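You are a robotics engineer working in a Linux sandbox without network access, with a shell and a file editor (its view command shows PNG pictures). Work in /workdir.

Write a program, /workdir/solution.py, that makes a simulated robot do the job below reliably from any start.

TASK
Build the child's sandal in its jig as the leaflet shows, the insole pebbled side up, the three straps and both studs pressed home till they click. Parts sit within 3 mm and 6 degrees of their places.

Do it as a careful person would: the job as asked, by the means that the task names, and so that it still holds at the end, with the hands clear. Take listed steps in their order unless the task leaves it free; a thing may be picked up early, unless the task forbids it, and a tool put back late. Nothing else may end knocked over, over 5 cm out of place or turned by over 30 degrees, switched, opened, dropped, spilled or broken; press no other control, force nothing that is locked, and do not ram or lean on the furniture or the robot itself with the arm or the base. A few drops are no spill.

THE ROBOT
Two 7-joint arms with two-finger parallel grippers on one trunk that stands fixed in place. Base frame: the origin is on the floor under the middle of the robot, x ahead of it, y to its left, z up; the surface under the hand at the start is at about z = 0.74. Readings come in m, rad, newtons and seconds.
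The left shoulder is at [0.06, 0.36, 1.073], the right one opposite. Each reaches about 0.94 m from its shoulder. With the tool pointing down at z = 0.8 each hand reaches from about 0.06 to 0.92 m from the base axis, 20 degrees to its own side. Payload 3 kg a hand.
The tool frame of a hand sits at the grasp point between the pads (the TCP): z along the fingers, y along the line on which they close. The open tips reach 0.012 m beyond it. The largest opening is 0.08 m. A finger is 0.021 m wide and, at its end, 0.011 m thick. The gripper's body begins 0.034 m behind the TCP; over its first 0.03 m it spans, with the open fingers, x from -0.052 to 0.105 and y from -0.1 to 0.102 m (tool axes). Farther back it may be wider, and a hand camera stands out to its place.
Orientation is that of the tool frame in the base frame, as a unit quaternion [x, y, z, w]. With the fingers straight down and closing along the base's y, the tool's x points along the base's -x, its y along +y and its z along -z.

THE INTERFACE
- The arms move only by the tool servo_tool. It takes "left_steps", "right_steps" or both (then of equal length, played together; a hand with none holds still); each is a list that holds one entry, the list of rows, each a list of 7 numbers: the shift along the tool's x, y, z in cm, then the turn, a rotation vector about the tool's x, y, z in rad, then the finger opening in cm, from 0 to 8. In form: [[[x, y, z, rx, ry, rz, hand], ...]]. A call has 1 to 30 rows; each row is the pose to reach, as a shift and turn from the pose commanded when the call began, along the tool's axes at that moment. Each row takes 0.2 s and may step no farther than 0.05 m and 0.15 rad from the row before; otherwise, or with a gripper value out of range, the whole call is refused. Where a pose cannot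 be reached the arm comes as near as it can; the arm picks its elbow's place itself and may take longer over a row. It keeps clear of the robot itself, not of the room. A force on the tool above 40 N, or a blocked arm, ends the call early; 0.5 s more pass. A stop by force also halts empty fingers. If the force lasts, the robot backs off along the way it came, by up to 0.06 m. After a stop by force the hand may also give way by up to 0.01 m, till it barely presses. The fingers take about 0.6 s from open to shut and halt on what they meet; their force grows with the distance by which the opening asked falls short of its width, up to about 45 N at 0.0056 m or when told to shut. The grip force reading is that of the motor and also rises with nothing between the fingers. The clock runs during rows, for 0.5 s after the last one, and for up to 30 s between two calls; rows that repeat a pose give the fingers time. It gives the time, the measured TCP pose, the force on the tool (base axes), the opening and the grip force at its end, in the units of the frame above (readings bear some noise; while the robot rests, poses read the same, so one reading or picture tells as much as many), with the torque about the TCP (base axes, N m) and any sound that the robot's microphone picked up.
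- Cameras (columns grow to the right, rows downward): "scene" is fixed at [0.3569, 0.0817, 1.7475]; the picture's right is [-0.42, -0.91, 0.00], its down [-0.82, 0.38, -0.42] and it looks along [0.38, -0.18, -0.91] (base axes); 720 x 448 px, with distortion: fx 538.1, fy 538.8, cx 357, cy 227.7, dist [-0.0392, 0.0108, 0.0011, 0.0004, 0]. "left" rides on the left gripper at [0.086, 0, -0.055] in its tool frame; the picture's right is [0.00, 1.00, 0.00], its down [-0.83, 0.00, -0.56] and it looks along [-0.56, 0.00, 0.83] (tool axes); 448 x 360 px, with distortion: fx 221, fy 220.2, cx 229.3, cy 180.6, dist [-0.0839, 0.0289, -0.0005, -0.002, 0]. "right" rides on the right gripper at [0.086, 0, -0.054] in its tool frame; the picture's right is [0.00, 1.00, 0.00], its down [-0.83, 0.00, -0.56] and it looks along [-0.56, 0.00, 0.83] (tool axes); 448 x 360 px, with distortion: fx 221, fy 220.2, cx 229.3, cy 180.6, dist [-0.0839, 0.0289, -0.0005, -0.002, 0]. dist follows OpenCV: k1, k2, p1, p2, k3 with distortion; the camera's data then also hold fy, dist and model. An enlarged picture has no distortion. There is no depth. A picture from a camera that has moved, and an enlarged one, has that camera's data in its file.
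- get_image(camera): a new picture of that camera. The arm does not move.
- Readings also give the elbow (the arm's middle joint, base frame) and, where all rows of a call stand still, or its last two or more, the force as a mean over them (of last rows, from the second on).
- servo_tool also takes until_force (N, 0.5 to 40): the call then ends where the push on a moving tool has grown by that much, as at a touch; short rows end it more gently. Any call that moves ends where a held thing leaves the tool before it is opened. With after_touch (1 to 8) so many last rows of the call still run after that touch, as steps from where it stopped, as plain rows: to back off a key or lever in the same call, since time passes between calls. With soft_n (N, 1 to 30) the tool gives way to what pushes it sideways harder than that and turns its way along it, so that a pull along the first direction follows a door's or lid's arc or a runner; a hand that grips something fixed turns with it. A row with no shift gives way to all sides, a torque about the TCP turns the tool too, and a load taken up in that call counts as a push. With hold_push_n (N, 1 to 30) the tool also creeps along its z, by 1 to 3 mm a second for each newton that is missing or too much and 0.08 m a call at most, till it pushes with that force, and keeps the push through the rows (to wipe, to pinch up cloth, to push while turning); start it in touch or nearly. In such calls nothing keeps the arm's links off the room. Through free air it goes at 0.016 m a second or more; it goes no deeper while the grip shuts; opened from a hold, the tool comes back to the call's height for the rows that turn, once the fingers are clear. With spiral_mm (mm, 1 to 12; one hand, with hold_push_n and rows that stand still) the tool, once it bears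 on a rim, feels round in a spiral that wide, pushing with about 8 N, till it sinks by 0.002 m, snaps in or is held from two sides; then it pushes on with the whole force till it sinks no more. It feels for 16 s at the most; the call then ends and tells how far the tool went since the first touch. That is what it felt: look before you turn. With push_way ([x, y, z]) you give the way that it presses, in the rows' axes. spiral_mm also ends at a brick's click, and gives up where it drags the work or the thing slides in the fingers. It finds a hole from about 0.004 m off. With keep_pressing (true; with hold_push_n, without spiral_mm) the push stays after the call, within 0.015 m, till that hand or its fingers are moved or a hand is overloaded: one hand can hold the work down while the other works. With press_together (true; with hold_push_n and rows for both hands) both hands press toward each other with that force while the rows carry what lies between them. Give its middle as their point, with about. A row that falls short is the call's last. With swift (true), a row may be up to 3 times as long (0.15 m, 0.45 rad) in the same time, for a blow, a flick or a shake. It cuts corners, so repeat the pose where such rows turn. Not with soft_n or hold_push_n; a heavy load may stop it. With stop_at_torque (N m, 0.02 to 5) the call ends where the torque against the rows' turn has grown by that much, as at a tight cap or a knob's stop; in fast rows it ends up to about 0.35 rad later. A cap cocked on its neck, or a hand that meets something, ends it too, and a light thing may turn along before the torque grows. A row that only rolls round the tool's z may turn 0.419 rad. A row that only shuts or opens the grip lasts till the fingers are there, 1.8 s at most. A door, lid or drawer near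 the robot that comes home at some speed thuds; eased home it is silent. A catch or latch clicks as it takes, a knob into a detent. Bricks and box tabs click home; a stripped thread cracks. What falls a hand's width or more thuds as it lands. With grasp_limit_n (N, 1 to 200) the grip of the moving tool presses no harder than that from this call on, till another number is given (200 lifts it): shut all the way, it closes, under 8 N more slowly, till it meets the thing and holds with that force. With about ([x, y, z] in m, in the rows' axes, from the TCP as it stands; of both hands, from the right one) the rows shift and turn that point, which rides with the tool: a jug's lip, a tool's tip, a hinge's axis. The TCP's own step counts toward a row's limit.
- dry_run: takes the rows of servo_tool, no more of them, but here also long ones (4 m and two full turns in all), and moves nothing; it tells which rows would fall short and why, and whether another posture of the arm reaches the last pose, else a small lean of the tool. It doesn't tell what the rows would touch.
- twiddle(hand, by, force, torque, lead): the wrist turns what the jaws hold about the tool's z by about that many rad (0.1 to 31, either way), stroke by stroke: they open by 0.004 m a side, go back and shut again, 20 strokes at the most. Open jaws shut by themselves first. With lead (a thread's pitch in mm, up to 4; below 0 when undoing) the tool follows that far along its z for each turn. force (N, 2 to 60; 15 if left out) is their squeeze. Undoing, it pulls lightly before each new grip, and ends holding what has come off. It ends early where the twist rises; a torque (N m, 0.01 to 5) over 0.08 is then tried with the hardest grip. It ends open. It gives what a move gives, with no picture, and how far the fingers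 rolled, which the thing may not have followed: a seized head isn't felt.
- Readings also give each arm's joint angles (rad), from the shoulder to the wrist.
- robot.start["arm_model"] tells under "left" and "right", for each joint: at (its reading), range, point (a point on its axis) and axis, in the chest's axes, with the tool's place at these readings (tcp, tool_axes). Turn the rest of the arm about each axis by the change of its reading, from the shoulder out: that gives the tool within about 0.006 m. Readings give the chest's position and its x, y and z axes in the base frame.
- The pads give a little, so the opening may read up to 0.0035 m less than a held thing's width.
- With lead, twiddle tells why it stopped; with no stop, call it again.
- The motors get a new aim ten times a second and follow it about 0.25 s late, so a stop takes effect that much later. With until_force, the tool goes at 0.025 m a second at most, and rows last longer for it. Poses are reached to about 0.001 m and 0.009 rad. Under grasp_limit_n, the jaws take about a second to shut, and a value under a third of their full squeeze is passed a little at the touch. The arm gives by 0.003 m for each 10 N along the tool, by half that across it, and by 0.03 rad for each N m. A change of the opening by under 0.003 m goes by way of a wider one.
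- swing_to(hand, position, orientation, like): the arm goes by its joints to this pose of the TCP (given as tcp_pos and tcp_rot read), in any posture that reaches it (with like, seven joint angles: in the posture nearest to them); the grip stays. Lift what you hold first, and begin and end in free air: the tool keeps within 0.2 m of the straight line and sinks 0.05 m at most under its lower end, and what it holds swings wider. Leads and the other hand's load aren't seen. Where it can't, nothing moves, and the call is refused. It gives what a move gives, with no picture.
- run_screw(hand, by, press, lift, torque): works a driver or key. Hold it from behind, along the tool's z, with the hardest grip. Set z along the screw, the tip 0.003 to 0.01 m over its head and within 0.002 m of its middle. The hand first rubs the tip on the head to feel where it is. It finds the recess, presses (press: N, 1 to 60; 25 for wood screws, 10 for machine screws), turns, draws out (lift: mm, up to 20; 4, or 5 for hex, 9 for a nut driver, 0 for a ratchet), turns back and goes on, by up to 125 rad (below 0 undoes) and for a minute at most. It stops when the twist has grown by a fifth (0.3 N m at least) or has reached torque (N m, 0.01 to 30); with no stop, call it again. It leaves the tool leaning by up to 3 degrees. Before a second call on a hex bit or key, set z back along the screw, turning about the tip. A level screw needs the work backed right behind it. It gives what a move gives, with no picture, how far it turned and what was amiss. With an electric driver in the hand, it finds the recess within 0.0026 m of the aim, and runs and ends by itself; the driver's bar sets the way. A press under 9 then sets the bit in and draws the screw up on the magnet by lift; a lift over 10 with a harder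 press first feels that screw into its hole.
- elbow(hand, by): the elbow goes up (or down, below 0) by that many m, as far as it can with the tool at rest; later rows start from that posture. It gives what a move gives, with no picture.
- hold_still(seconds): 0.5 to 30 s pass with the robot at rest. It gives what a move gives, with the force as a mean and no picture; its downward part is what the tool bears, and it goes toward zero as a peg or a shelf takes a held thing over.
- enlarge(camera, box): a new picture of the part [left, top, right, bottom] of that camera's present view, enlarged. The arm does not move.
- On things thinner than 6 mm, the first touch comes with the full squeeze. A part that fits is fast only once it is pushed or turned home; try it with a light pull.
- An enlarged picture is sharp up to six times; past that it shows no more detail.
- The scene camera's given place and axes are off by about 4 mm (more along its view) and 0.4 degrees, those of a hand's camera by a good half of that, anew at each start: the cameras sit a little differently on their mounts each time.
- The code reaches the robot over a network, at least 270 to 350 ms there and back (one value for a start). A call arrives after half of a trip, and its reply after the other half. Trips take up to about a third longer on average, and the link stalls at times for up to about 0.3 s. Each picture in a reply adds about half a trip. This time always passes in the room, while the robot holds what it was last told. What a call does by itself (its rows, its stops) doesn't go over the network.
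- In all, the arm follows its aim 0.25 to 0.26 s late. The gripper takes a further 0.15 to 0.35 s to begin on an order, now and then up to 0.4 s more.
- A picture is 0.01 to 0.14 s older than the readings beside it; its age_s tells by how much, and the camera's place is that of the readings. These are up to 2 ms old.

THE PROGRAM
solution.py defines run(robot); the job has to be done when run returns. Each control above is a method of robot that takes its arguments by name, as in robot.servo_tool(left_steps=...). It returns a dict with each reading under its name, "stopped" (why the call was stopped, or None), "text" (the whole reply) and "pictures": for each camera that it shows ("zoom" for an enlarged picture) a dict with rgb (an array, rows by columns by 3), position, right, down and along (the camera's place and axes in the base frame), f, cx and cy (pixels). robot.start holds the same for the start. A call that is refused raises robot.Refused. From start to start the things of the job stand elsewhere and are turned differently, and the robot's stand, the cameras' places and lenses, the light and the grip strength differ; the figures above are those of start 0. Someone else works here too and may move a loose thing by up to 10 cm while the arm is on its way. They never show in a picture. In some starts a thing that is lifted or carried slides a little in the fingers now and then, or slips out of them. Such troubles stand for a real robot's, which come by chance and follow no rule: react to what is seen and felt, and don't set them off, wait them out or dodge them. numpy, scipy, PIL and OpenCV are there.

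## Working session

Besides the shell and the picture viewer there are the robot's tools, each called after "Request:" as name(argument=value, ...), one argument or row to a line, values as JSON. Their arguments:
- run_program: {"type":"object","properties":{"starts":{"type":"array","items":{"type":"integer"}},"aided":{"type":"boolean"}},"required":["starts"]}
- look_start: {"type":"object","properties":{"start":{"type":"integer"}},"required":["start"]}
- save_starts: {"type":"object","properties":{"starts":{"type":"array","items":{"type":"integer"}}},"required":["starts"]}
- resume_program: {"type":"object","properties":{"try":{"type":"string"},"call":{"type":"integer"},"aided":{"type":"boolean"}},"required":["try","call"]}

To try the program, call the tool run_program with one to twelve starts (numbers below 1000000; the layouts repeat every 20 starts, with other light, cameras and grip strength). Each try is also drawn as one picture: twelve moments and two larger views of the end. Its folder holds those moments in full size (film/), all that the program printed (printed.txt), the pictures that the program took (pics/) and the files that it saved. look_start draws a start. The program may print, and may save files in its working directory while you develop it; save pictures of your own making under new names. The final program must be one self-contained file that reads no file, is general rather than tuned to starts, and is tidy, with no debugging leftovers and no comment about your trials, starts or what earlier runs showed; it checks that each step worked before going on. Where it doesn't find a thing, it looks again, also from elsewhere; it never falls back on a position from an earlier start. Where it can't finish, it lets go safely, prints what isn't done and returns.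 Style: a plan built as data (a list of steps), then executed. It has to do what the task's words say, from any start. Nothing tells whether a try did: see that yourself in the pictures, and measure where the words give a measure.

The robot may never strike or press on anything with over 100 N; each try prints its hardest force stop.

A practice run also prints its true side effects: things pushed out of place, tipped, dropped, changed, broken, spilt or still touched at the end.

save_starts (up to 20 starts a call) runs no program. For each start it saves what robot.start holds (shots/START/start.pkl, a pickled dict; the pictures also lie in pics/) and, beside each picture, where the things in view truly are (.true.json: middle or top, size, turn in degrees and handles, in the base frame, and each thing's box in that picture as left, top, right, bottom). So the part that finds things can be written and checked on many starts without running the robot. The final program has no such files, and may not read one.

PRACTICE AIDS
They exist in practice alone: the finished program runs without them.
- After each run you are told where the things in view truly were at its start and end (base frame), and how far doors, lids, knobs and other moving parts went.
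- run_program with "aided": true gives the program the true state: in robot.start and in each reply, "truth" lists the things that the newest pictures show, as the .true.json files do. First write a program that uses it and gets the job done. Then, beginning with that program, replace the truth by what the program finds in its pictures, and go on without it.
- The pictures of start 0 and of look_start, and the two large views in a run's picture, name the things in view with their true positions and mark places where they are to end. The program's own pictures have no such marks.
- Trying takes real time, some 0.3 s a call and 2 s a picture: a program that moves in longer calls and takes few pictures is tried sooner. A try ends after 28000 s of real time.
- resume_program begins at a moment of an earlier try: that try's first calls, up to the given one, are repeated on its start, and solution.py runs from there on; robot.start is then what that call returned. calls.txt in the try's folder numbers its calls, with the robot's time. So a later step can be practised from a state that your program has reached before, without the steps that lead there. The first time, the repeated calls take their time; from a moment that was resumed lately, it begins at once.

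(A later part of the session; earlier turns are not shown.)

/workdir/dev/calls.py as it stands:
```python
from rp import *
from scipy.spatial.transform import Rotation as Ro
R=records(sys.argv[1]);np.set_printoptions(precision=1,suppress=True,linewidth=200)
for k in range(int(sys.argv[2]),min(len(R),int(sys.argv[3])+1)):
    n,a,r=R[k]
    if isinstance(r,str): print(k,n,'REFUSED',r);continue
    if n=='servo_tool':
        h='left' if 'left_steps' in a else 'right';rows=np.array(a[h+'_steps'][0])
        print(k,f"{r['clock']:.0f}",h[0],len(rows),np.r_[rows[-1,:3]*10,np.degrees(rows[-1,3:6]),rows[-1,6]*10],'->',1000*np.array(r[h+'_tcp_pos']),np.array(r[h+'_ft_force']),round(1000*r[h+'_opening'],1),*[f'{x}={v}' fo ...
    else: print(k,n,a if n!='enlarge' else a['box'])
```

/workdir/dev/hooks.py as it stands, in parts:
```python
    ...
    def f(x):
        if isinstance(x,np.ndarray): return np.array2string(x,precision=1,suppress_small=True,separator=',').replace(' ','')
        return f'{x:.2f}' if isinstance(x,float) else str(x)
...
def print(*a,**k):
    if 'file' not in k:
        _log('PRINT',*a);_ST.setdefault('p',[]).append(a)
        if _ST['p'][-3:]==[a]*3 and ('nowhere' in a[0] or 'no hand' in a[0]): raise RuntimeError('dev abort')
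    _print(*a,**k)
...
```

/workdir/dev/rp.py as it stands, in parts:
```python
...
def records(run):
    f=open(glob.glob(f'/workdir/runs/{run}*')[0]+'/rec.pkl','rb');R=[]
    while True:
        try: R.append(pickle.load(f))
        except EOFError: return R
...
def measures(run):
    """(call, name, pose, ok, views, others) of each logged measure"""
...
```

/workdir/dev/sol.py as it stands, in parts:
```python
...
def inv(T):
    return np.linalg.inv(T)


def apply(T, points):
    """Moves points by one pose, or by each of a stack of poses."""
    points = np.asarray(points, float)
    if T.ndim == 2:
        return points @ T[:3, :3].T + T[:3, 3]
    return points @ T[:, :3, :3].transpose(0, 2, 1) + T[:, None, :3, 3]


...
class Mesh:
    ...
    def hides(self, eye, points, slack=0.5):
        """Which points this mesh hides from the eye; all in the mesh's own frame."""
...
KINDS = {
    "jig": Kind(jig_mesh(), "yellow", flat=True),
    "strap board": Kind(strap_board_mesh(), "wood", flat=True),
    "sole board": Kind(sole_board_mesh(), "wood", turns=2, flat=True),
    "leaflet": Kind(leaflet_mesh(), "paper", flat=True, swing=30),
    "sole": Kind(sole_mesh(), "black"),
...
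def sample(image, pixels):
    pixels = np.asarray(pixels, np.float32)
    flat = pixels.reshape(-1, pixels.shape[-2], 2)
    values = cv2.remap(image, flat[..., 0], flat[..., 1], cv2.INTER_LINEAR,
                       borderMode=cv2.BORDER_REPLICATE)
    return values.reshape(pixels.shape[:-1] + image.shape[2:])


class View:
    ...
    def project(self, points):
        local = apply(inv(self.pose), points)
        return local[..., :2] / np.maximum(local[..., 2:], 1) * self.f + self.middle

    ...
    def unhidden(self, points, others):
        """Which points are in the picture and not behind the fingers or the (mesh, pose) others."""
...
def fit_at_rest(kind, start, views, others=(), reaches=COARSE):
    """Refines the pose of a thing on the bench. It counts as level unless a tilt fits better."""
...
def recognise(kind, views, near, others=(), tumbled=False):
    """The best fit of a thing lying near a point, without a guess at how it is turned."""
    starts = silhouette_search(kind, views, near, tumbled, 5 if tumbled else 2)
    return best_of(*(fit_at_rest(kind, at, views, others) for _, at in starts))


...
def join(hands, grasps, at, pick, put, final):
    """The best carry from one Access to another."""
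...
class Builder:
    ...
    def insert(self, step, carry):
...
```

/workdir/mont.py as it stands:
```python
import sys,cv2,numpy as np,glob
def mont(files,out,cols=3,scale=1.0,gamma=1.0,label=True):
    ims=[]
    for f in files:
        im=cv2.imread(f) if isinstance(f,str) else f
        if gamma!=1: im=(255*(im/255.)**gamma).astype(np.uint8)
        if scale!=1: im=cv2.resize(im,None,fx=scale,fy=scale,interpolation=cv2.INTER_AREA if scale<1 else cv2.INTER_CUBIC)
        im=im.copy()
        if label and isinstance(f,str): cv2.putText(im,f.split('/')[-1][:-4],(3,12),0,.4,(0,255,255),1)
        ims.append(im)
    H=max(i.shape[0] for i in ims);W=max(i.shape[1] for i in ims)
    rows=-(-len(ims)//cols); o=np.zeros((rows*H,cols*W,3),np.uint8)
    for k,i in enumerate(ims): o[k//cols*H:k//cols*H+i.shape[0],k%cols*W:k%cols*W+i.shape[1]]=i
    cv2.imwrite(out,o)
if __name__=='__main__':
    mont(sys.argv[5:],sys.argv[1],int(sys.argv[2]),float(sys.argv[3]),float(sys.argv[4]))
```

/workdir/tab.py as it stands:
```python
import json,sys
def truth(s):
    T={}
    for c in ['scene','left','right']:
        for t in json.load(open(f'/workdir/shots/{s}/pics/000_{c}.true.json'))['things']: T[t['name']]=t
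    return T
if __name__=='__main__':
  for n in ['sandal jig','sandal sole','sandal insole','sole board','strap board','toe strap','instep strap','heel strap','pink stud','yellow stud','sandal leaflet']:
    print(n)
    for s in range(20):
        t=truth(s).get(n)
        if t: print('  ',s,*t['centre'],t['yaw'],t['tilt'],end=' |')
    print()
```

```bash
cd /workdir/dev && python3 calls.py 023_start16 134 140; python3 - <<'E'
from rp import *
R=records('023_start16')
np.set_printoptions(precision=1,suppress=True,linewidth=200)
print(np.array(R[137][1]['right_steps'][0])*10)
print(R[137][2]['text'][-700:])
from load import *
sys.path.insert(0,'/workdir')
from tab import truth
print(truth(16))
E
```

```text
134 260 r 2 [-0. -0.  0. -0.  0. -0.  0.] -> [ 766.3 -238.8  768.5] [-0.4  0.7  0.2] 28.9 grasp_limit_n=40 
135 261 r 4 [  5.1  -0.1 -14.1  -0.    0.   -0.    0. ] -> [ 766.8 -238.6  784.7] [0.  0.2 0. ] 28.9 
136 263 r 3 [ 18.2  -0.2 -50.6  -0.    0.   -0.    0. ] -> [ 766.2 -237.8  838.7] [-0.2 -0.1 -1. ] 28.9 
137 265 r 10 [287.1  -8.1 100.6  -0.2   0.1  -0.3  34.9] -> [784.7 -53.9 819. ] [ 0.8 -0.2 -0.5] 42.9 stopped in row 8 (
138 267 r 2 [-0.  0.  0.  0.  0.  0.  0.] -> [784.3 -53.7 819. ] [0.  0.1 0.2] 0.0 
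139 swing_to {'hand': 'right', 'like': [0.48843277831344184, 1.2021626677119237, 0.013827779096947034, 0.8951554344155647, 0.37303239488207784, 0.9098172473308921, 1.8482665399322267], 'position': [0.7588042723930004, 0.06531833791421039, 0.8406319828269359], 'orientation': [0.6949589702107224, 0.6979697068142593, 0.12246868712701198, -0.12194973869039302]}
140 hold_still {'seconds': 0.5}
[[ 29.9   7.3  13.3  -0.   -0.   -0.    0. ]
 [ 57.6  13.2  27.   -0.   -0.1  -0.1   0. ]
 [ 85.8  17.2  41.1  -0.   -0.1  -0.1   0. ]
 [114.3  19.1  55.4  -0.   -0.1  -0.1   0. ]
 [142.8  19.   69.8  -0.   -0.1  -0.1   0. ]
 [171.4  16.9  84.3  -0.   -0.1  -0.1   0. ]
 [199.8  12.8  98.8  -0.   -0.   -0.1   0. ]
 [228.    6.6 113.2  -0.   -0.   -0.1  34.9]
 [257.6  -0.7 106.9  -0.   -0.   -0.1  34.9]
 [287.1  -8.1 100.6  -0.    0.   -0.1  34.9]]
]
right_tcp_pos: [0.7847, -0.0539, 0.819]
right_tcp_rot: [0.694, 0.701, 0.116, -0.12]
right_ft_force: [0.8, -0.2, -0.5]
right_wrist_torque: [0.0, 0.04, -0.04]
right_opening: 0.0429
right_grasp_force: 0.0
right_joint angles: [0.344, 1.044, 0.002, 1.126, 0.407, 0.902, 1.663]
right_elbow: [0.3547, -0.2529, 1.1614]
right joints allow a turn about the tool's z of: [0.524, -5.76]
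chest position: [0.0002, -0.0001, 1.073]
chest axes: [[1.0, 0.0001, -0.0001], [-0.0001, 1.0, 0.0001], [0.0001, -0.0001, 1.0]]
stops so far: 1, the hardest at 40 N
stopped in row 8 (right hand): the force on the tool passed its limit at 40 N (the readings are from after the stop); the commanded pose is now the measured one
{'sandal jig': {'name': 'sandal jig', 'centre': [0.715, 0.065, 0.751], 'size': [0.14, 0.25, 0.022], 'yaw': -90.0, 'tilt': 0, 'foot_top_z': [0.74, 0.762], 'box': [343, 64, 456, 207]}, 'sandal sole': {'name': 'sandal sole', 'centre': [0.721, 0.234, 0.769], 'size': [0.091, 0.208, 0.022], 'yaw': -88.0, 'tilt': 0, 'foot_top_z': [0.758, 0.78]}, 'heel ring': {'name': 'heel ring', 'centre': [0.61, -0.245, 0.76], 'size': [0.031, 0.031, 0.008], 'yaw': -90.0, 'tilt': 0, 'foot_top_z': [0.756, 0.764], 'box': [210, 67, 234, 93]}, 'heel core': {'name': 'heel core', 'centre': [0.6, -0.185, 0.76], 'size': [0.017, 0.017, 0.008], 'yaw': -90.0, 'tilt': 0, 'foot_top_z': [0.756, 0.764], 'box': [261, 65, 276, 80]}, 'shank': {'name': 'shank', 'centre': [0.69, -0.245, 0.76], 'size': [0.016, 0.056, 0.008], 'yaw': -90.0, 'tilt': 0, 'foot_top_z': [0.756, 0.764], 'box': [217, 117, 228, 154]}, 'ball cushion': {'name': 'ball cushion', 'centre': [0.767, -0.24, 0.76], 'size': [0.046, 0.03, 0.008], 'yaw': -90.0, 'tilt': 0, 'foot_top_z': [0.756, 0.764], 'box': [214, 169, 241, 187]}, 'sandal insole': {'name': 'sandal insole', 'centre': [0.715, 0.359, 0.762], 'size': [0.068, 0.2, 0.009], 'yaw': -88.0, 'tilt': 0, 'foot_top_z': [0.758, 0.767]}, 'toe strap': {'name': 'toe strap', 'centre': [0.587, -0.101, 0.774], 'size': [0.084, 0.021, 0.053], 'yaw': 119.0, 'tilt': 0, 'foot_top_z': [0.748, 0.8], 'box': [298, 35, 375, 90]}, 'instep strap': {'name': 'instep strap', 'centre': [0.742, -0.054, 0.782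], 'size': [0.079, 0.024, 0.068], 'yaw': -150.0, 'tilt': 0, 'foot_top_z': [0.748, 0.816], 'box': [325, 142, 360, 194]}, 'heel strap': {'name': 'heel strap', 'centre': [0.67, -0.187, 0.76], 'size': [0.066, 0.059, 0.058], 'yaw': -72.0, 'tilt': 45, 'foot_top_z': [0.718, 0.801], 'box': [240, 94, 291, 151]}, 'pink stud': {'name': 'pink stud', 'centre': [0.9, -0.226, 0.746], 'size': [0.019, 0.019, 0.013], 'yaw': 134.0, 'tilt': 0, 'foot_top_z': [0.74, 0.753], 'box': [229, 222, 239, 231]}, 'yellow stud': {'name': 'yellow stud', 'centre': [0.86, -0.302, 0.746], 'size': [0.022, 0.022, 0.013], 'yaw': -137.0, 'tilt': 0, 'foot_top_z': [0.74, 0.753], 'box': [190, 207, 202, 219]}, 'sole board': {'name': 'sole board', 'centre': [0.718, 0.295, 0.749], 'size': [0.25, 0.26, 0.018], 'yaw': -88.0, 'tilt': 0, 'foot_top_z': [0.74, 0.758], 'box': [424, 154, 456, 209]}, 'strap board': {'name': 'strap board', 'centre': [0.715, -0.155, 0.766], 'size': [0.25, 0.3, 0.052], 'yaw': -90.0, 'tilt': 0, 'foot_top_z': [0.74, 0.792], 'box': [194, 41, 388, 216]}, 'yellow duster': {'name': 'yellow duster', 'centre': [0.701, -0.524, 0.754], 'corners': [[0.594, -0.452, 0.751], [0.673, -0.591, 0.757], [0.819, -0.573, 0.754], [0.806, -0.47, 0.765]], 'top_z': 0.783, 'box': [-1, 68, 114, 202]}, 'yellow-banded insole pair': {'name': 'yellow-banded insole pair', 'centre': [0.594, 0.67, 0.749], 'size': [0.056, 0.166, 0.018], 'yaw': -177.0, 'tilt': 0, 'foot_top_z': [0.74, 0.758]}}
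```

```bash
cd /workdir/dev && export OMP_NUM_THREADS=1 OPENBLAS_NUM_THREADS=1 && ls ../runs | tr '\n' ' '; cat load.py | head -40; cat > s1.py <<'E'
from load import *
from rp import *
np.set_printoptions(precision=2,suppress=True)
for run in sys.argv[1:]:
    out=[]
    for n,name,at,ok,vs,others,places in measures(run):
        if name=='shank' and ok:
            k=KINDS['shank'];f=fit_at_rest(k,at,vs,others)
            if f.grade<.5: f=recognise(k,vs,apply(at,k.mesh.centre),others,True)
            s=''
            for v in vs:
                c=k.mesh.cloud[:500];c=apply(f.pose,c[~k.mesh.hides(apply(inv(f.pose),v.eye),c)]);c=c[v.unhidden(c,others)]
                if len(c)<5: continue
                logs=np.log((sample(v.rgb,v.project(c))+8.)/v.camera.white);l=logs.mean(1)
                s+=f' L{np.percentile(l,[15,50,85])} h{np.median(logs[:,::2]-logs[:,1:2],0)}'
            out.append(f'{run} {n} z{apply(f.pose,k.mesh.centre)[2]:.0f} g{f.grade:.2f}'+s)
    print('\n'.join(out))
E
python3 s1.py 023_start4 023_start7 023_start9 023_start12 023_start15 023_start16 023_start19 023_start2
```

```text
002_start0 003_start2 004_start2 005_start2 006_start2 007_start2 008_start2 009_start2 010_start2 011_start2 012_start2 013_start2 013_start3 014_start2 014_start3 015_start11 015_start12 015_start3 015_start4 015_start6 015_start9 016_start0 017_start0 017_start11 017_start17 017_start18 017_start3 017_start4 017_start5 017_start6 018_start6 019_start6 020_start6 021_start0 021_start1 021_start10 021_start11 021_start13 021_start14 021_start3 021_start6 021_start7 021_start8 022_start8 023_start12 023_start15 023_start16 023_start19 023_start2 023_start4 023_start7 023_start9 import glob,sys,pickle,time,types
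sys.path.insert(0,'/workdir')
from mont import mont
from tab import truth
src=''.join(open(f).read() for f in sorted(glob.glob('/workdir/src/*.py')))
open('/workdir/dev/sol.py','w').write(src)
from sol import *
NAMES={'jig':'sandal jig','sole':'sandal sole','insole':'sandal insole','cushion':'ball cushion','ring':'heel ring','core':'heel core'}
def toolof(s,h): return pose(1000*np.array(s[h+'_tcp_pos']),Rotation.from_quat(s[h+'_tcp_rot']).as_matrix())
def startviews(s):
    d=pickle.load(open(f'/workdir/shots/{s}/start.pkl','rb'));cams={};vs=[]
    for h in HANDS:
        cams[h]=Camera(d['pictures'][h],toolof(d,h),80);vs.append(View(cams[h],d['pictures'][h],toolof(d,h),80))
    return d,cams,vs
def draw(v,items,sc=1,gamma=.8):
    im=cv2.resize((255*(v.rgb[:,:,::-1]/255.)**gamma).astype(np.uint8),None,fx=sc,fy=sc,interpolation=cv2.INTER_CUBIC)
    for mesh,at in items:
        p=mesh.contours(apply(inv(at),v.eye),max(.3,3*abs(pixel_size(v,apply(at,mesh.centre)))/sc))[0]
        for u in (v.project(apply(at,p))+.5)*sc-.5:
            if np.abs(u).max()<5000: cv2.circle(im,tuple(np.round(u*8).astype(int).tolist()),5,(0,255,0),-1,cv2.LINE_AA,3)
    return im
def desc(name,at):
    m=KINDS[name].mesh;return f'{np.round(apply(at,m.centre),1)} yaw {np.degrees(np.arctan2(at[1,0],at[0,0])):.1f} tilt {angle(at[:3,2],Z):.1f}'
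023_start4 183 z760 g0.85 L[0.34 0.4  0.46] h[ 0.   -0.06] L[-0.07  0.5   0.52] h[-0.01 -0.04]
023_start4 200 z766 g0.63 L[-1.53 -0.53 -0.12] h[ 0.05 -0.11] L[-0.71 -0.35 -0.08] h[ 0.06 -0.12]
023_start4 216 z766 g0.72 L[-0.65 -0.34 -0.06] h[ 0.04 -0.11] L[-1.34 -0.26 -0.  ] h[ 0.04 -0.1 ]
023_start4 230 z765 g0.69 L[-0.61 -0.31 -0.04] h[ 0.04 -0.11] L[-1.28 -0.2   0.04] h[ 0.04 -0.1 ]
023_start7 189 z760 g0.75 L[-0.39  0.39  0.42] h[ 0.03 -0.07] L[-0.28  0.45  0.46] h[ 0.03 -0.07]
023_start7 212 z765 g0.64 L[-0.89 -0.36 -0.1 ] h[ 0.06 -0.11] L[-1.21 -0.27 -0.01] h[ 0.05 -0.08]
023_start9 231 z759 g0.86 L[0.12 0.47 0.5 ] h[-0.02 -0.09] L[-0.16  0.45  0.48] h[ 0.   -0.06]
023_start9 253 z766 g0.64 L[-0.78 -0.29 -0.03] h[ 0.06 -0.12] L[-1.32 -0.28 -0.02] h[ 0.05 -0.11]
023_start9 392 z760 g0.43 L[-0.49 -0.32 -0.18] h[ 0.06 -0.13] L[-0.32 -0.15 -0.01] h[ 0.05 -0.11]
023_start9 435 z751 g0.84 L[0.07 0.42 0.46] h[ 0.02 -0.09] L[-0.24  0.48  0.51] h[-0.03 -0.07]
023_start9 461 z764 g0.98 L[0.51 0.52 0.52] h[-0.05 -0.01] L[0.52 0.53 0.55] h[-0.05  0.04]
023_start12 230 z760 g0.80 L[-0.01  0.48  0.49] h[ 0.02 -0.07] L[-0.23  0.34  0.4 ] h[ 0.02 -0.07]
023_start12 262 z762 g0.76 L[-0.01  0.63  0.65] h[ 0.01 -0.05] L[-0.22  0.44  0.53] h[ 0.01 -0.05]
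023_start12 288 z764 g0.99 L[0.43 0.44 0.46] h[ 0.01 -0.07] L[0.59 0.6  0.61] h[ 0.   -0.05]
023_start15 185 z759 g0.85 L[0.31 0.43 0.47] h[ 0.01 -0.08] L[0.05 0.41 0.42] h[ 0.01 -0.09]
023_start15 216 z752 g0.86 L[-0.1   0.52  0.54] h[-0.01 -0.04] L[0.24 0.37 0.42] h[ 0.02 -0.07]
023_start15 242 z763 g0.99 L[0.43 0.44 0.45] h[-0.   -0.07] L[0.53 0.53 0.55] h[-0.02 -0.03]
023_start16 256 z760 g0.93 L[0.08 0.38 0.42] h[ 0.05 -0.1 ] L[-0.03  0.44  0.48] h[ 0.03 -0.09]
023_start16 288 z752 g0.83 L[-0.41  0.43  0.48] h[ 0.03 -0.1 ] L[-0.45  0.37  0.44] h[ 0.04 -0.09]
023_start16 310 z751 g0.85 L[-0.24  0.49  0.55] h[ 0.03 -0.1 ] L[-0.31  0.43  0.47] h[ 0.03 -0.09]
023_start16 335 z764 g0.98 L[0.54 0.56 0.58] h[ 0.01 -0.07] L[0.41 0.42 0.44] h[ 0.02 -0.09]
023_start19 203 z760 g0.83 L[0.47 0.53 0.57] h[ 0.02 -0.06] L[-0.23  0.47  0.49] h[ 0.02 -0.06]
023_start19 233 z760 g0.83 L[-0.13  0.56  0.59] h[ 0.02 -0.06] L[-0.14  0.4   0.43] h[ 0.02 -0.06]
023_start19 258 z764 g0.97 L[0.62 0.63 0.65] h[ 0.   -0.04] L[0.72 0.73 0.75] h[-0.01 -0.03]
023_start2 189 z760 g0.84 L[0.54 0.59 0.64] h[ 0.03 -0.07] L[-0.15  0.53  0.54] h[ 0.03 -0.07]
023_start2 219 z752 g0.80 L[-0.43  0.54  0.58] h[ 0.02 -0.06] L[0.47 0.55 0.59] h[ 0.03 -0.07]
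023_start2 244 z764 g0.97 L[0.62 0.63 0.64] h[ 0.02 -0.06] L[0.69 0.7  0.72] h[ 0.01 -0.05]
```

```bash
cd /workdir && grep -E "jig|offset|STOP|DROPPED|PRINT|GAVE|check|PRESS|felt" runs/023_start7/dev.txt | cut -c1-175 | head -90
```

```text
[4 3s] sight jig [('(663.4,65.3,752.0) y0.2 t0.0', 0.44), ('(663.4,65.3,752.0) y0.2 t0.0', 0.44), ('(741.8,-541.7,752.0) y122.5 t0.0', 0.25)] 1.85
[36 55s] jig (664.8,64.9,751.9) y0.1 t0.0 leaflet (979.2,86.0,872.5) y5.9 t0.0 [-1.1,1.6,6.8,-0.8,-0.5,0.8] [1.6,-1.9,-0.5,-1.3,-0.8,4.2] 7.01
[67 122s] DROPPED sole [656.5,166.2,799.8]
[69 124s] PRINT sole: dev drop; looking again.
[122 216s] offset sole [0.2,0.1] [-0.1,0.2,-0.7] base (664.8,64.9,751.9) y0.1 t0.0
[137 245s] DROPPED cushion [735.8,-49.6,808.8]
[139 248s] PRINT cushion: dev drop; looking again.
[185 326s] offset cushion [0.8,2.2] [0.7,0.4,0.3] base (664.0,65.2,763.0) y0.1 t0.0
[199 357s] DROPPED shank [669.8,-16.9,806.]
[201 360s] PRINT shank: dev drop; looking again.
[212 380s] offset shank [1.3,0.1] [-0.1,-0.,1.3] base (664.1,64.9,763.0) y0.1 t0.0
[227 416s] DROPPED ring [606.9,9.4,800.4]
[229 419s] PRINT ring: dev drop; looking again.
[275 502s] offset ring [0.7,0.5] [-0.5,0.5,-0.2] base (663.5,64.1,763.0) y-0.1 t0.0
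[289 528s] DROPPED core [600.7,-7.1,806.4]
[291 530s] PRINT core: dev drop; looking again.
[356 647s] offset core [0.6,0.2] [-0.5,-0.3,-0.2] base (594.7,66.0,763.7) y-0.1 t0.0
[360 653s] check cushion [0.826627722731009, 0.9448915168601507] (np.float64(1.8509473911478085), np.float64(3.065644284874461))
[360 653s] check shank [0.8900122012353778, 0.7499870223007662] (np.float64(1.712654006858112), np.float64(0.15697393808844293))
[360 653s] check ring [0.8109275675921305, 0.8369541518569372] (np.float64(0.4628884600143558), np.float64(0.0034491507485204264))
[360 653s] check core [0.8453903041450839, 0.9583783958712051] (np.float64(0.3588777265639571), np.float64(0.003388778821786602))
[374 682s] DROPPED insole [655.4,120.3,800.2]
[376 684s] PRINT insole: dev drop; looking again.
[390 711s] PRINT insole: the fingers did not close on the insole; looking again.
[407 745s] felt 3.50 at [0.4,-0.3,2.2] [-0.6,-0.5,0.5]
[466 828s] offset insole [3.5,2.5] [0.8,-3.,1.5] base (663.3,64.0,763.0) y-0.0 t0.0
[466 828s] PRESS insole
[470 841s] felt 3.50 at [-0.5,0.2,6.9] [0.,-0.2,0.]
[482 858s] offset insole [4.7,6.9] [0.9,-2.6,3.8] base (662.5,63.9,763.0) y0.1 t0.0
[482 858s] PRESS insole
[486 872s] felt 3.50 at [-0.4,-0.1,5.3] [-0.2,0.1,1.3]
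[496 888s] offset insole [5.2,7.6] [0.5,-1.8,4.8] base (662.4,63.7,763.0) y0.2 t0.0
[547 960s] offset insole [3.5,0.4] [1.4,-2.9,1.3] base (662.3,63.6,763.0) y0.3 t0.0
[547 960s] PRESS insole
[551 974s] felt 3.50 at [0.3,0.2,9.2] [-0.5,0.,2.1]
[562 991s] offset insole [4.,5.9] [-1.3,-2.5,2.9] base (662.5,63.4,763.0) y0.4 t0.0
[562 991s] PRESS insole
[566 1004s] felt 3.50 at [0.1,0.1,6.1] [-0.1,0.2,0.1]
[576 1019s] offset insole [3.7,5.5] [-1.4,-2.,2.8] base (662.8,63.2,763.0) y0.3 t0.0
[627 1092s] offset insole [3.7,4.7] [-0.3,-2.4,2.8] base (663.0,62.9,763.0) y0.3 t0.0
[627 1092s] PRESS insole
[631 1105s] felt 3.50 at [0.3,0.,5.9] [-0.1,0.2,0.7]
[644 1123s] offset insole [2.7,5.4] [-0.9,-1.8,1.9] base (663.0,62.5,763.0) y0.3 t0.0
[644 1123s] PRESS insole
[648 1137s] felt 3.50 at [0.3,-0.3,5.9] [-0.3,-0.4,0.4]
[654 1146s] GAVE UP insole the insole would not go in
[670 1176s] DROPPED toe strap [740.1,17.9,835.5]
[672 1179s] PRINT toe strap: dev drop; looking again.
[741 1292s] offset toe strap [2.5,0.5] [-0.9,-2.3,-0.8] base (662.6,62.2,763.0) y0.3 t0.0
[741 1292s] PRESS toe strap
[746 1308s] felt 3.50 at [-0.3,-0.1,3.6] [-0.1,0.3,0.3]
[755 1321s] offset toe strap [2.4,0.4] [-0.3,-2.4,-0.6] base (662.7,61.9,763.0) y0.2 t0.0
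[755 1321s] PRESS toe strap
[759 1333s] felt 3.50 at [0.4,0.1,3.4] [0.5,-0.3,-0.6]
[767 1345s] offset toe strap [1.8,0.2] [-0.3,-1.8,-0.4] base (662.6,61.7,763.0) y0.0 t0.0
[781 1372s] DROPPED instep strap [615.5,63.4,856.4]
[783 1375s] PRINT instep strap: dev drop; looking again.
[835 1463s] offset instep strap [0.8,0.5] [-0.4,-0.7,-0.5] base (661.9,61.0,763.0) y-0.0 t0.0
[849 1491s] DROPPED heel strap [651.3,-17.9,837.8]
[851 1496s] PRINT heel strap: dev drop; looking again.
[903 1595s] offset heel strap [0.6,0.7] [-0.6,0.1,-0.9] base (662.0,60.6,763.0) y-0.2 t0.0
[914 1620s] PRINT pink stud: the pink stud has moved; looking again.
[929 1649s] DROPPED pink stud [697.9,-1.5,826.3]
[931 1652s] PRINT pink stud: dev drop; looking again.
[962 1724s] felt 3.50 at [0.3,-0.2,2.4] [0.4,-0.6,0.6]
[1001 1786s] offset pink stud [0.7,0.5] [0.1,-0.2,0.6] base (716.7,59.3,784.7) y-0.1 t0.0
[1016 1825s] DROPPED yellow stud [761.1,-35.2,842.1]
[1018 1828s] PRINT yellow stud: dev drop; looking again.
[1069 1916s] offset yellow stud [0.7,0.4] [-0.,-0.4,0.5] base (675.7,63.1,792.6) y-0.2 t0.0
[1073 1922s] check sole [0.7279725756546306, 0.7000290543673608] (np.float64(0.4852790674525404), np.float64(0.6110684783301797))
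[1077 1929s] offset sole [5.,0.8] [-2.8,-4.1,-0.7] base (664.8,64.9,751.9) y0.1 t0.0
[1077 1929s] PRESS sole
[1077 1929s] PRINT sole: no finger can get at the sole; looking again.
[1081 1935s] offset sole [5.,0.7] [-2.8,-4.1,0.2] base (664.8,64.9,751.9) y0.1 t0.0
[1081 1935s] PRESS sole
[1081 1935s] PRINT sole: no finger can get at the sole; looking again.
[1085 1941s] offset sole [5.,0.7] [-2.7,-4.2,-0.5] base (664.8,64.9,751.9) y0.1 t0.0
[1097 1965s] felt 5 at [0.2,0.2,12.2] [-0.5,0.8,-0.4]
[1097 1965s] PRINT sole: the fingers met something by the insole; looking again.
[1103 1974s] offset sole [4.8,0.6] [-2.1,-4.2,-0.9] base (664.8,64.9,751.9) y0.1 t0.0
[1112 1992s] felt 5 at [0.8,-0.4,13.5] [-1.3,0.7,1.7]
[1112 1992s] PRINT sole: the fingers met something by the insole; looking again.
[1118 2001s] offset sole [4.7,0.7] [-2.2,-4.2,-0.3] base (664.8,64.9,751.9) y0.1 t0.0
[1127 2019s] felt 5 at [0.1,0.,13.7] [-1.2,0.5,0.4]
[1127 2019s] PRINT sole: the fingers met something by the insole; looking again.
[1133 2028s] offset sole [4.9,0.8] [-2.2,-4.3,-0.6] base (664.8,64.9,751.9) y0.1 t0.0
[1142 2046s] felt 5 at [-0.3,0.1,12.2] [-1.2,0.1,-1.1]
[1142 2046s] PRINT sole: the fingers met something by the insole; looking again.
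[1148 2055s] offset sole [4.6,0.7] [-2.,-4.1,-0.5] base (664.8,64.9,751.9) y0.1 t0.0
[1156 2072s] felt 8 at [0.1,0.,1.2] [-0.3,1.2,0.2]
```

```bash
cd /workdir && for s in 9; do awk '/DONE insole/{f=1} f' runs/023_start$s/dev.txt | grep -v -E "mouth|push |sight" | cut -c1-160 | head -64; done
```

```text
[524 998s] DONE insole
[529 1009s] measure toe strap False (711.1,-524.5,770.3) y-74.7 t0.2 [0.03, 0.02] 2.16
[533 1025s] measure toe strap False (711.1,-524.5,770.3) y-74.7 t0.2 [0.02, 0.03] 2.07
[546 1055s] measure toe strap False (723.6,351.4,756.3) y-89.3 t111.5 [0.06, 0.02] 2.14
[550 1064s] measure toe strap False (463.9,234.1,760.0) y-0.4 t0.0 [0.11, 0.06] 2.27
[559 1083s] measure toe strap False (795.2,-517.8,804.8) y-90.0 t22.0 [0.03, 0.01] 2.61
[567 1102s] measure toe strap False (886.9,-515.5,781.5) y-89.8 t49.0 [0.0, 0.02] 2.10
[571 1110s] measure toe strap True (731.0,-461.8,752.2) y112.8 t96.7 [0.83, 0.68] 2.28
[571 1110s] plan toe strap right stage (710.8,-504.4,750.5) y-132.2 t90.0 gap4.0 slack0.0 w3.6 tilt 2/5 6.01
[578 1134s] picked toe strap 3.50
[582 1140s] hold 0.71 0.77 0.67
[582 1140s] load shift [0.3,0.1,-0.5] rot [-0.5,0.3,0.4] open 3.50
[584 1143s] hold 0.77 0.77 0.10
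[584 1143s] load shift [0.,0.,0.] rot [-0.,0.,0.] open 3.50
[595 1161s] measure toe strap True (710.2,-503.9,750.1) y-118.2 t89.2 [0.76, 0.67] 1.06
[595 1161s] plan toe strap right stage (710.8,-504.4,762.8) y45.0 t0.0 gap4.0 slack0.0 w3.6 tilt 29/60 5.99
[602 1182s] picked toe strap 4.10
[607 1193s] hold 0.66 0.75 3.39
[607 1193s] load shift [1.6,-0.6,-1.3] rot [-2.,-1.5,-2.3] open 4.00
[607 1193s] PRINT toe strap: the toe strap has slid too far in the fingers; looking again.
[613 1210s] felt 3.50 at [-0.5,-0.2,2.7] [-0.5,-0.3,0.5]
[622 1224s] measure toe strap True (709.2,-505.7,750.5) y-87.3 t89.4 [0.74, 0.68] 1.03
[622 1224s] plan toe strap right stage (710.8,-504.4,762.8) y45.0 t0.0 gap4.0 slack0.0 w3.6 tilt 29/60 5.66
[629 1246s] picked toe strap 4.20
[634 1257s] hold 0.73 0.78 2.29
[634 1257s] load shift [2.3,-0.3,-0.2] rot [-1.3,0.2,-1.9] open 3.70
[636 1260s] hold 0.75 0.78 1.46
[636 1260s] load shift [-0.2,-0.,0.2] rot [-0.,-0.,0.] open 3.70
[647 1280s] measure toe strap False (710.9,-504.7,770.5) y45.0 t0.1 [0.04, 0.04] 2.17
[651 1292s] measure toe strap False (710.9,-504.7,770.5) y45.0 t0.1 [0.02, 0.06] 2.19
[663 1322s] measure toe strap False (540.4,275.5,764.7) y-67.3 t0.0 [0.01, 0.0] 1.91
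[676 1354s] measure toe strap False (958.4,81.2,781.5) y-30.0 t26.1 [0.11, 0.07] 2.54
[689 1384s] measure toe strap False (721.3,-490.4,762.4) y48.6 t14.8 [0.3, 0.16] 2.48
[702 1416s] measure toe strap False (950.6,39.7,763.6) y33.6 t0.0 [0.13, 0.07] 2.06
[714 1445s] measure toe strap False (1006.2,331.8,769.5) y82.0 t104.1 [0.0, 0.0] 2.16
[723 1468s] measure toe strap False (873.1,-524.1,788.1) y-89.8 t34.0 [0.0, 0.04] 2.06
[731 1483s] measure toe strap False (841.2,-507.8,829.5) y-90.0 t46.7 [0.0, 0.03] 2.02
[743 1510s] measure toe strap True (726.3,-485.6,749.9) y-20.6 t89.9 [0.69, 0.73] 0.95
[743 1510s] plan toe strap right stage (710.8,-504.4,750.5) y-90.2 t90.0 gap4.0 slack0.0 w3.6 tilt 0/0 5.70
[750 1531s] picked toe strap 3.30
[754 1538s] hold 0.78 0.84 0.49
[754 1538s] load shift [0.1,0.6,-0.4] rot [-0.,-0.3,-0.4] open 3.30
[756 1541s] hold 0.71 0.65 0.52
[756 1541s] load shift [-0.1,-0.,0.1] rot [-0.,0.,0.] open 3.30
[758 1546s] felt 3.50 at [0.2,0.2,1.8] [-0.1,-0.3,0.]
[767 1559s] measure toe strap True (711.0,-504.3,749.8) y-173.7 t90.0 [0.72, 0.6] 2.24
[767 1559s] plan toe strap right stage (710.8,-504.4,762.8) y45.0 t0.0 gap4.0 slack0.0 w3.6 tilt 30/60 5.59
[774 1582s] picked toe strap 4.70
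[779 1595s] hold 0.57 0.71 3.17
[779 1595s] load shift [-0.1,0.3,-1.9] rot [2.4,-2.1,0.1] open 4.70
[779 1595s] PRINT toe strap: the toe strap has slid too far in the fingers; looking again.
[785 1613s] felt 3.50 at [-0.3,-0.1,2.4] [0.9,0.,0.6]
[794 1627s] measure toe strap True (710.1,-506.2,750.7) y-157.0 t89.7 [0.69, 0.65] 0.94
[794 1627s] plan toe strap right stage (710.8,-504.4,762.8) y45.0 t0.0 gap4.0 slack0.0 w3.6 tilt 30/60 5.53
[801 1649s] picked toe strap 4.40
[806 1661s] hold 0.54 0.73 2.40
[806 1661s] load shift [0.6,-0.2,-0.7] rot [2.,-1.3,-0.2] open 4.20
[808 1664s] hold 0.73 0.74 2.38
[808 1664s] load shift [-0.1,0.,0.1] rot [0.,-0.,0.] open 4.20
[819 1684s] measure toe strap False (710.9,-504.2,771.3) y45.0 t0.1 [0.07, 0.1] 2.18
[823 1697s] measure toe strap False (710.9,-504.2,771.3) y45.0 t0.1 [0.02, 0.05] 1.87
[839 1729s] measure toe strap False (580.0,-539.6,780.1) y-0.1 t90.3 [0.01, 0.0] 2.11
[843 1736s] measure toe strap False (598.5,-533.6,765.2) y-89.9 t21.4 [0.01, 0.01] 2.12
[851 1753s] measure toe strap False (836.0,-507.9,830.0) y-90.0 t61.0 [0.02, -1] 1.82
```

```bash
cd /workdir && python3 - <<'E'
from tab import truth
import numpy as np
K={'sandal jig','sandal sole','heel ring','heel core','shank','ball cushion','sandal insole','toe strap','instep strap','heel strap','pink stud','yellow stud','sole board','strap board'}
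for s in range(20):
    t=truth(s);j=np.array(t['sandal jig']['centre'])*1000
    o=[]
    for k,v in t.items():
        if k not in K:
            c=np.array(v['centre'])*1000-j*(1,1,0);o.append(f"{k[:14]}({c[0]:.0f},{c[1]:.0f}) {[int(1000*x) for x in v.get('size',[])]}")
    print(s,j[:2].astype(int),'; '.join(o))
E
```

```text
0 [765  15] yellow duster(-14,-589) []
1 [665 -35] yellow duster(-14,-589) []; sandal leaflet(337,-12) [420, 193, 265]
2 [665  15] yellow duster(-14,-589) []
3 [615  15] 
4 [665  15] 
5 [615 115] yellow duster(-14,-589) []; sandal leaflet(323,11) [420, 193, 265]
6 [615  15] yellow duster(-14,-589) []; green buffing (150,-597) []
7 [665  65] sandal leaflet(308,21) [420, 193, 265]
8 [565 -35] sandal leaflet(286,36) [420, 193, 265]
9 [715 -85] yellow duster(-14,-589) []
10 [665 115] 
11 [715  65] yellow duster(-14,-589) []; green buffing (150,-597) []
12 [615 -35] yellow duster(-14,-589) []; green buffing (150,-597) []
13 [615  65] yellow duster(-14,-589) []
14 [615  15] 
15 [665  15] 
16 [715  65] yellow duster(-14,-589) []; yellow-banded (-121,605) [56, 166, 18]
17 [715  15] 
18 [765 -35] yellow duster(-15,-589) []; yellow-banded (-121,604) [56, 166, 18]
19 [665  15] yellow-banded (-121,604) [56, 166, 18]; green-banded i(-27,605) [61, 179, 18]
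```

```bash
cd /workdir && ls runs/023_start9 runs/023_start9/film | head -40; python3 - <<'E'
import cv2,glob,numpy as np
ims=[]
for s in (0,3,6,9,12,16):
    f=glob.glob(f'/workdir/shots/{s}/pics/*scene.png')[0];ims.append(cv2.resize(cv2.imread(f),None,fx=.7,fy=.7,interpolation=cv2.INTER_AREA))
cv2.imwrite('/workdir/pics/m.png',np.vstack([np.hstack(ims[:3]),np.hstack(ims[3:])]))
E
```

```text
runs/023_start9:
calls.txt
dev.txt
film
film.png
meas.pkl
pics
printed.txt
rec.pkl
solution.py
state1367.pkl
state147.pkl
state227.pkl
state253.pkl
state313.pkl
state384.pkl
state461.pkl
state524.pkl

runs/023_start9/film:
00_0s.png
01_68s.png
02_137s.png
03_282s.png
04_443s.png
05_685s.png
06_941s.png
07_1171s.png
08_1445s.png
09_1984s.png
10_2443s.png
11_2876s.png
```

View /workdir/pics/m.png

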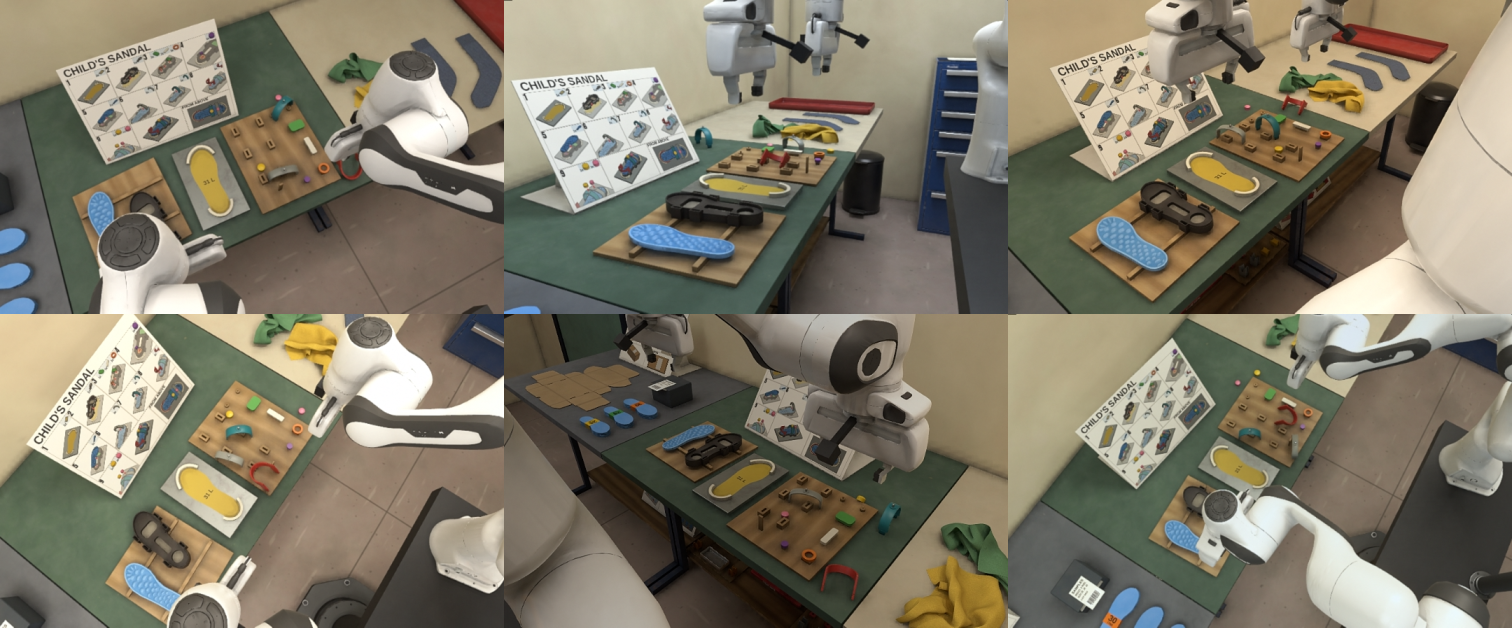

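```bash
cd /workdir && awk '/GAVE UP toe/{f=1} f' runs/023_start9/dev.txt | grep -v -E "mouth|push |sight|hold" | cut -c1-160 | head -18; echo; awk '/DONE instep/{f=1} f' runs/023_start15/dev.txt | grep -v -E "mouth|push |sight|hold|load|picked" | cut -c1-160 | head -34
```

```text
[982 2055s] GAVE UP toe strap dev abort
[987 2068s] measure instep strap True (744.1,-278.8,777.9) y-48.8 t0.3 [0.77, 0.76] 0.54
[987 2068s] plan instep strap right final w24.0 tilt 0/0 0.28
[994 2082s] picked instep strap 23.60
[997 2087s] DROPPED instep strap [731.5,-99.6,847.6]
[999 2090s] PRINT instep strap: dev drop; looking again.
[1004 2099s] measure instep strap False (728.5,-82.9,777.3) y-0.2 t0.1 [-1, 0.01] 2.06
[1008 2113s] measure instep strap False (728.5,-82.9,777.3) y-0.2 t0.1 [-1, -1] 2.44
[1016 2128s] measure instep strap True (799.0,-152.9,767.3) y90.2 t119.5 [0.83, 0.78] 1.10
[1016 2128s] plan instep strap right stage (712.8,-504.4,752.0) y-143.7 t90.0 gap4.0 slack0.0 w3.6 tilt 24/15 5.73
[1024 2154s] picked instep strap 3.20
[1029 2162s] load shift [0.5,0.2,0.] rot [-0.6,-0.5,0.5] open 3.20
[1030 2165s] felt 8 at [0.,0.4,13.4] [-0.2,-0.3,0.9]
[1030 2165s] PRINT instep strap: the instep strap met something on its way down; looking again.
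[1036 2178s] felt 3.50 at [0.4,0.6,2.7] [0.3,-1.,-0.1]
[1045 2192s] measure instep strap True (800.2,-152.2,767.5) y89.6 t119.7 [0.8, 0.8] 1.19
[1045 2192s] plan instep strap right stage (712.8,-504.4,752.0) y-145.5 t90.0 gap4.0 slack0.0 w3.6 tilt 23/15 5.48
[1053 2216s] picked instep strap 3.70

[678 1271s] DONE instep strap
[684 1281s] measure heel strap True (874.4,-293.4,751.2) y-29.2 t45.2 [0.83, 0.81] 1.05
[684 1281s] plan heel strap right final w65.8 tilt 25/20 0.09
[693 1300s] SOUND heard: thud
[694 1302s] DROPPED heel strap [671.1,-212.1,932.4]
[696 1305s] PRINT heel strap: dev drop; looking again.
[701 1313s] measure heel strap False (548.6,-200.3,754.2) y-0.0 t20.2 [-1, 0.0] 2.49
[705 1327s] measure heel strap False (548.6,-200.3,754.2) y-0.0 t20.2 [-1, 0.01] 2.38
[713 1343s] measure heel strap True (587.2,-265.9,774.4) y-74.1 t169.8 [0.87, 0.72] 1.06
[713 1343s] plan heel strap right stage (544.8,-415.1,766.7) y-74.1 t169.8 gap4.0 slack0.0 w65.8 tilt 33/33 14.43
[729 1387s] felt 3.50 at [0.4,0.,1.7] [0.,-0.3,0.7]
[737 1400s] measure heel strap True (543.2,-419.0,763.9) y-71.5 t169.7 [0.87, 0.83] 1.05
[737 1400s] plan heel strap right stage (544.8,-415.1,774.3) y-71.5 t134.7 gap4.0 slack0.0 w65.8 tilt 30/5 10.92
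[752 1441s] felt 3.50 at [-0.7,0.6,2.1] [-0.5,-0.7,1.]
[760 1452s] measure heel strap True (537.9,-397.8,763.5) y-71.3 t169.6 [0.84, 0.84] 2.83
[760 1452s] plan heel strap right stage (544.8,-415.1,775.5) y-70.0 t134.6 gap4.0 slack0.0 w65.8 tilt 30/6 10.75
[775 1495s] felt 3.50 at [-0.3,-0.7,1.4] [0.6,1.3,0.8]
[783 1507s] measure heel strap True (539.6,-398.0,763.6) y-71.6 t169.6 [0.83, 0.84] 2.90
[783 1507s] plan heel strap right stage (544.8,-415.1,775.4) y-70.5 t134.6 gap4.0 slack0.0 w65.8 tilt 30/6 10.79
[798 1549s] felt 3.50 at [-0.2,-0.5,1.1] [-0.4,-0.6,1.3]
[806 1561s] measure heel strap True (540.1,-397.8,763.4) y-71.6 t169.6 [0.84, 0.84] 2.78
[806 1561s] plan heel strap right stage (544.8,-415.1,775.4) y-70.5 t134.6 gap4.0 slack0.0 w65.8 tilt 30/6 10.88
[821 1604s] felt 3.50 at [-0.,0.2,1.2] [-0.6,0.3,-0.1]
[829 1615s] measure heel strap True (539.9,-397.8,763.7) y-71.4 t169.5 [0.82, 0.84] 2.92
[829 1615s] plan heel strap right stage (544.8,-415.1,775.0) y-70.6 t134.5 gap4.0 slack0.0 w65.8 tilt 29/6 11.07
[844 1657s] felt 3.50 at [0.7,0.3,0.7] [0.,-0.4,0.4]
[852 1669s] measure heel strap True (540.8,-397.9,763.3) y-71.4 t169.4 [0.83, 0.84] 2.73
[852 1669s] plan heel strap right stage (544.8,-415.1,775.1) y-70.6 t134.4 gap4.0 slack0.0 w65.8 tilt 29/6 10.70
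[867 1711s] felt 3.50 at [-0.6,0.1,0.6] [0.2,0.7,0.3]
[875 1723s] measure heel strap True (538.4,-397.9,763.5) y-71.3 t169.6 [0.82, 0.84] 2.65
[875 1723s] plan heel strap right stage (544.8,-415.1,775.5) y-70.1 t134.6 gap4.0 slack0.0 w65.8 tilt 30/6 10.66
[898 1777s] measure heel strap True (540.3,-397.8,763.6) y-71.4 t169.7 [0.82, 0.83] 2.71
[898 1777s] plan heel strap right stage (544.8,-415.1,775.4) y-70.2 t134.7 gap4.0 slack0.0 w65.8 tilt 30/6 10.21
[913 1818s] felt 3.50 at [-1.3,-0.2,0.5] [0.6,0.7,1.5]
```

```bash
cd /workdir && awk '/GAVE UP insole/{f=1} f' runs/023_start16/dev.txt | grep -E "instep|STOP|load|felt" | grep -v -E "sight"| cut -c1-160 | head -50
```

```text
[685 1324s] load shift [-0.1,0.7,-0.2] rot [-0.6,-0.1,0.4] open 20.50
[687 1326s] load shift [-0.1,0.,0.1] rot [-0.,0.,-0.] open 20.50
[709 1361s] measure instep strap False (592.1,504.4,776.8) y-62.3 t16.2 [0.0, 0.0] 2.04
[713 1370s] measure instep strap False (592.1,504.4,776.8) y-62.3 t16.2 [0.0, 0.01] 1.93
[721 1386s] measure instep strap True (695.1,289.5,765.8) y-3.4 t82.0 [0.67, 0.72] 2.05
[721 1386s] plan instep strap left stage (591.6,504.8,770.6) y45.0 t0.0 gap4.0 slack0.0 w3.6 tilt 27/55 7.35
[729 1411s] picked instep strap 5.00
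[734 1421s] load shift [2.2,-1.1,-4.3] rot [-5.2,-2.4,-3.2] open 5.00
[738 1427s] load shift [0.5,-0.,-0.2] rot [0.,-0.,-0.] open 5.00
[739 1429s] felt 6 at [-0.2,-0.5,0.8] [0.2,0.3,0.5]
[748 1444s] measure instep strap True (577.3,480.7,752.0) y-117.9 t89.1 [0.71, 0.71] 2.31
[748 1444s] plan instep strap left stage (591.6,504.8,752.0) y44.8 t90.0 gap4.0 slack0.0 w3.6 tilt 1/0 7.59
[755 1469s] picked instep strap 3.70
[759 1475s] load shift [-0.7,0.4,0.] rot [-0.,0.8,-0.9] open 3.70
[761 1478s] load shift [-0.1,0.,0.] rot [-0.,0.,-0.] open 3.70
[763 1483s] felt 3.50 at [0.2,0.,1.8] [-0.1,-0.3,-0.6]
[772 1497s] measure instep strap True (589.9,503.6,751.9) y90.8 t89.4 [0.8, 0.79] 1.04
[772 1497s] plan instep strap left stage (591.6,504.8,770.6) y-135.0 t0.0 gap4.0 slack0.0 w3.6 tilt 29/60 7.71
[779 1520s] picked instep strap 4.40
[784 1531s] load shift [1.9,1.1,-3.1] rot [4.,-1.8,3.] open 4.40
[784 1531s] PRINT instep strap: the instep strap has slid too far in the fingers; looking again.
[790 1548s] felt 3.50 at [-0.4,0.4,2.5] [-0.5,0.4,0.]
[799 1562s] measure instep strap True (591.4,505.2,751.8) y89.2 t89.5 [0.72, 0.8] 0.96
[799 1562s] plan instep strap left stage (591.6,504.8,770.6) y-135.0 t0.0 gap4.0 slack0.0 w3.6 tilt 30/60 7.37
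[806 1586s] picked instep strap 4.80
[811 1596s] load shift [1.6,1.3,-2.9] rot [4.,-1.8,3.] open 4.80
[811 1596s] PRINT instep strap: the instep strap has slid too far in the fingers; looking again.
[817 1613s] felt 3.50 at [-0.1,0.7,2.8] [1.,-0.3,0.3]
[826 1627s] measure instep strap True (593.2,505.9,751.9) y105.3 t89.7 [0.69, 0.78] 1.03
[826 1627s] plan instep strap left stage (591.6,504.8,770.6) y-135.0 t0.0 gap4.0 slack0.0 w3.6 tilt 30/60 7.41
[833 1651s] picked instep strap 4.50
[838 1661s] load shift [1.7,1.3,-3.4] rot [3.7,-2.,3.1] open 4.50
[838 1661s] PRINT instep strap: the instep strap has slid too far in the fingers; looking again.
[844 1679s] felt 3.50 at [0.1,0.,2.2] [-0.2,-0.7,0.2]
[853 1693s] measure instep strap True (595.6,506.5,751.7) y94.1 t89.7 [0.71, 0.79] 1.06
[853 1693s] plan instep strap left stage (591.6,504.8,770.6) y-135.0 t0.0 gap4.0 slack0.0 w3.6 tilt 30/60 7.54
[860 1717s] picked instep strap 4.90
[865 1728s] load shift [1.4,1.3,-3.2] rot [3.9,-1.9,2.9] open 4.90
[865 1728s] PRINT instep strap: the instep strap has slid too far in the fingers; looking again.
[871 1745s] felt 3.50 at [-0.,-0.5,2.3] [-0.6,-0.6,0.8]
[880 1758s] measure instep strap True (597.3,507.7,751.9) y83.1 t89.6 [0.69, 0.72] 1.03
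[880 1758s] plan instep strap left stage (591.6,504.8,770.6) y-135.0 t0.0 gap4.0 slack0.0 w3.6 tilt 30/60 8.01
[887 1783s] picked instep strap 4.70
[892 1794s] load shift [1.7,1.1,-3.2] rot [4.3,-2.1,3.4] open 4.70
[892 1794s] PRINT instep strap: the instep strap has slid too far in the fingers; looking again.
[898 1812s] felt 3.50 at [-0.7,0.6,2.3] [0.,0.9,0.4]
[907 1825s] measure instep strap True (598.6,508.7,752.0) y78.9 t89.9 [0.66, 0.66] 1.02
[907 1825s] plan instep strap left stage (591.6,504.8,770.6) y-135.0 t0.0 gap4.0 slack0.0 w3.6 tilt 30/60 7.80
[914 1850s] picked instep strap 4.50
[919 1860s] load shift [2.,1.7,-2.3] rot [3.2,-1.5,2.5] open 4.40
```

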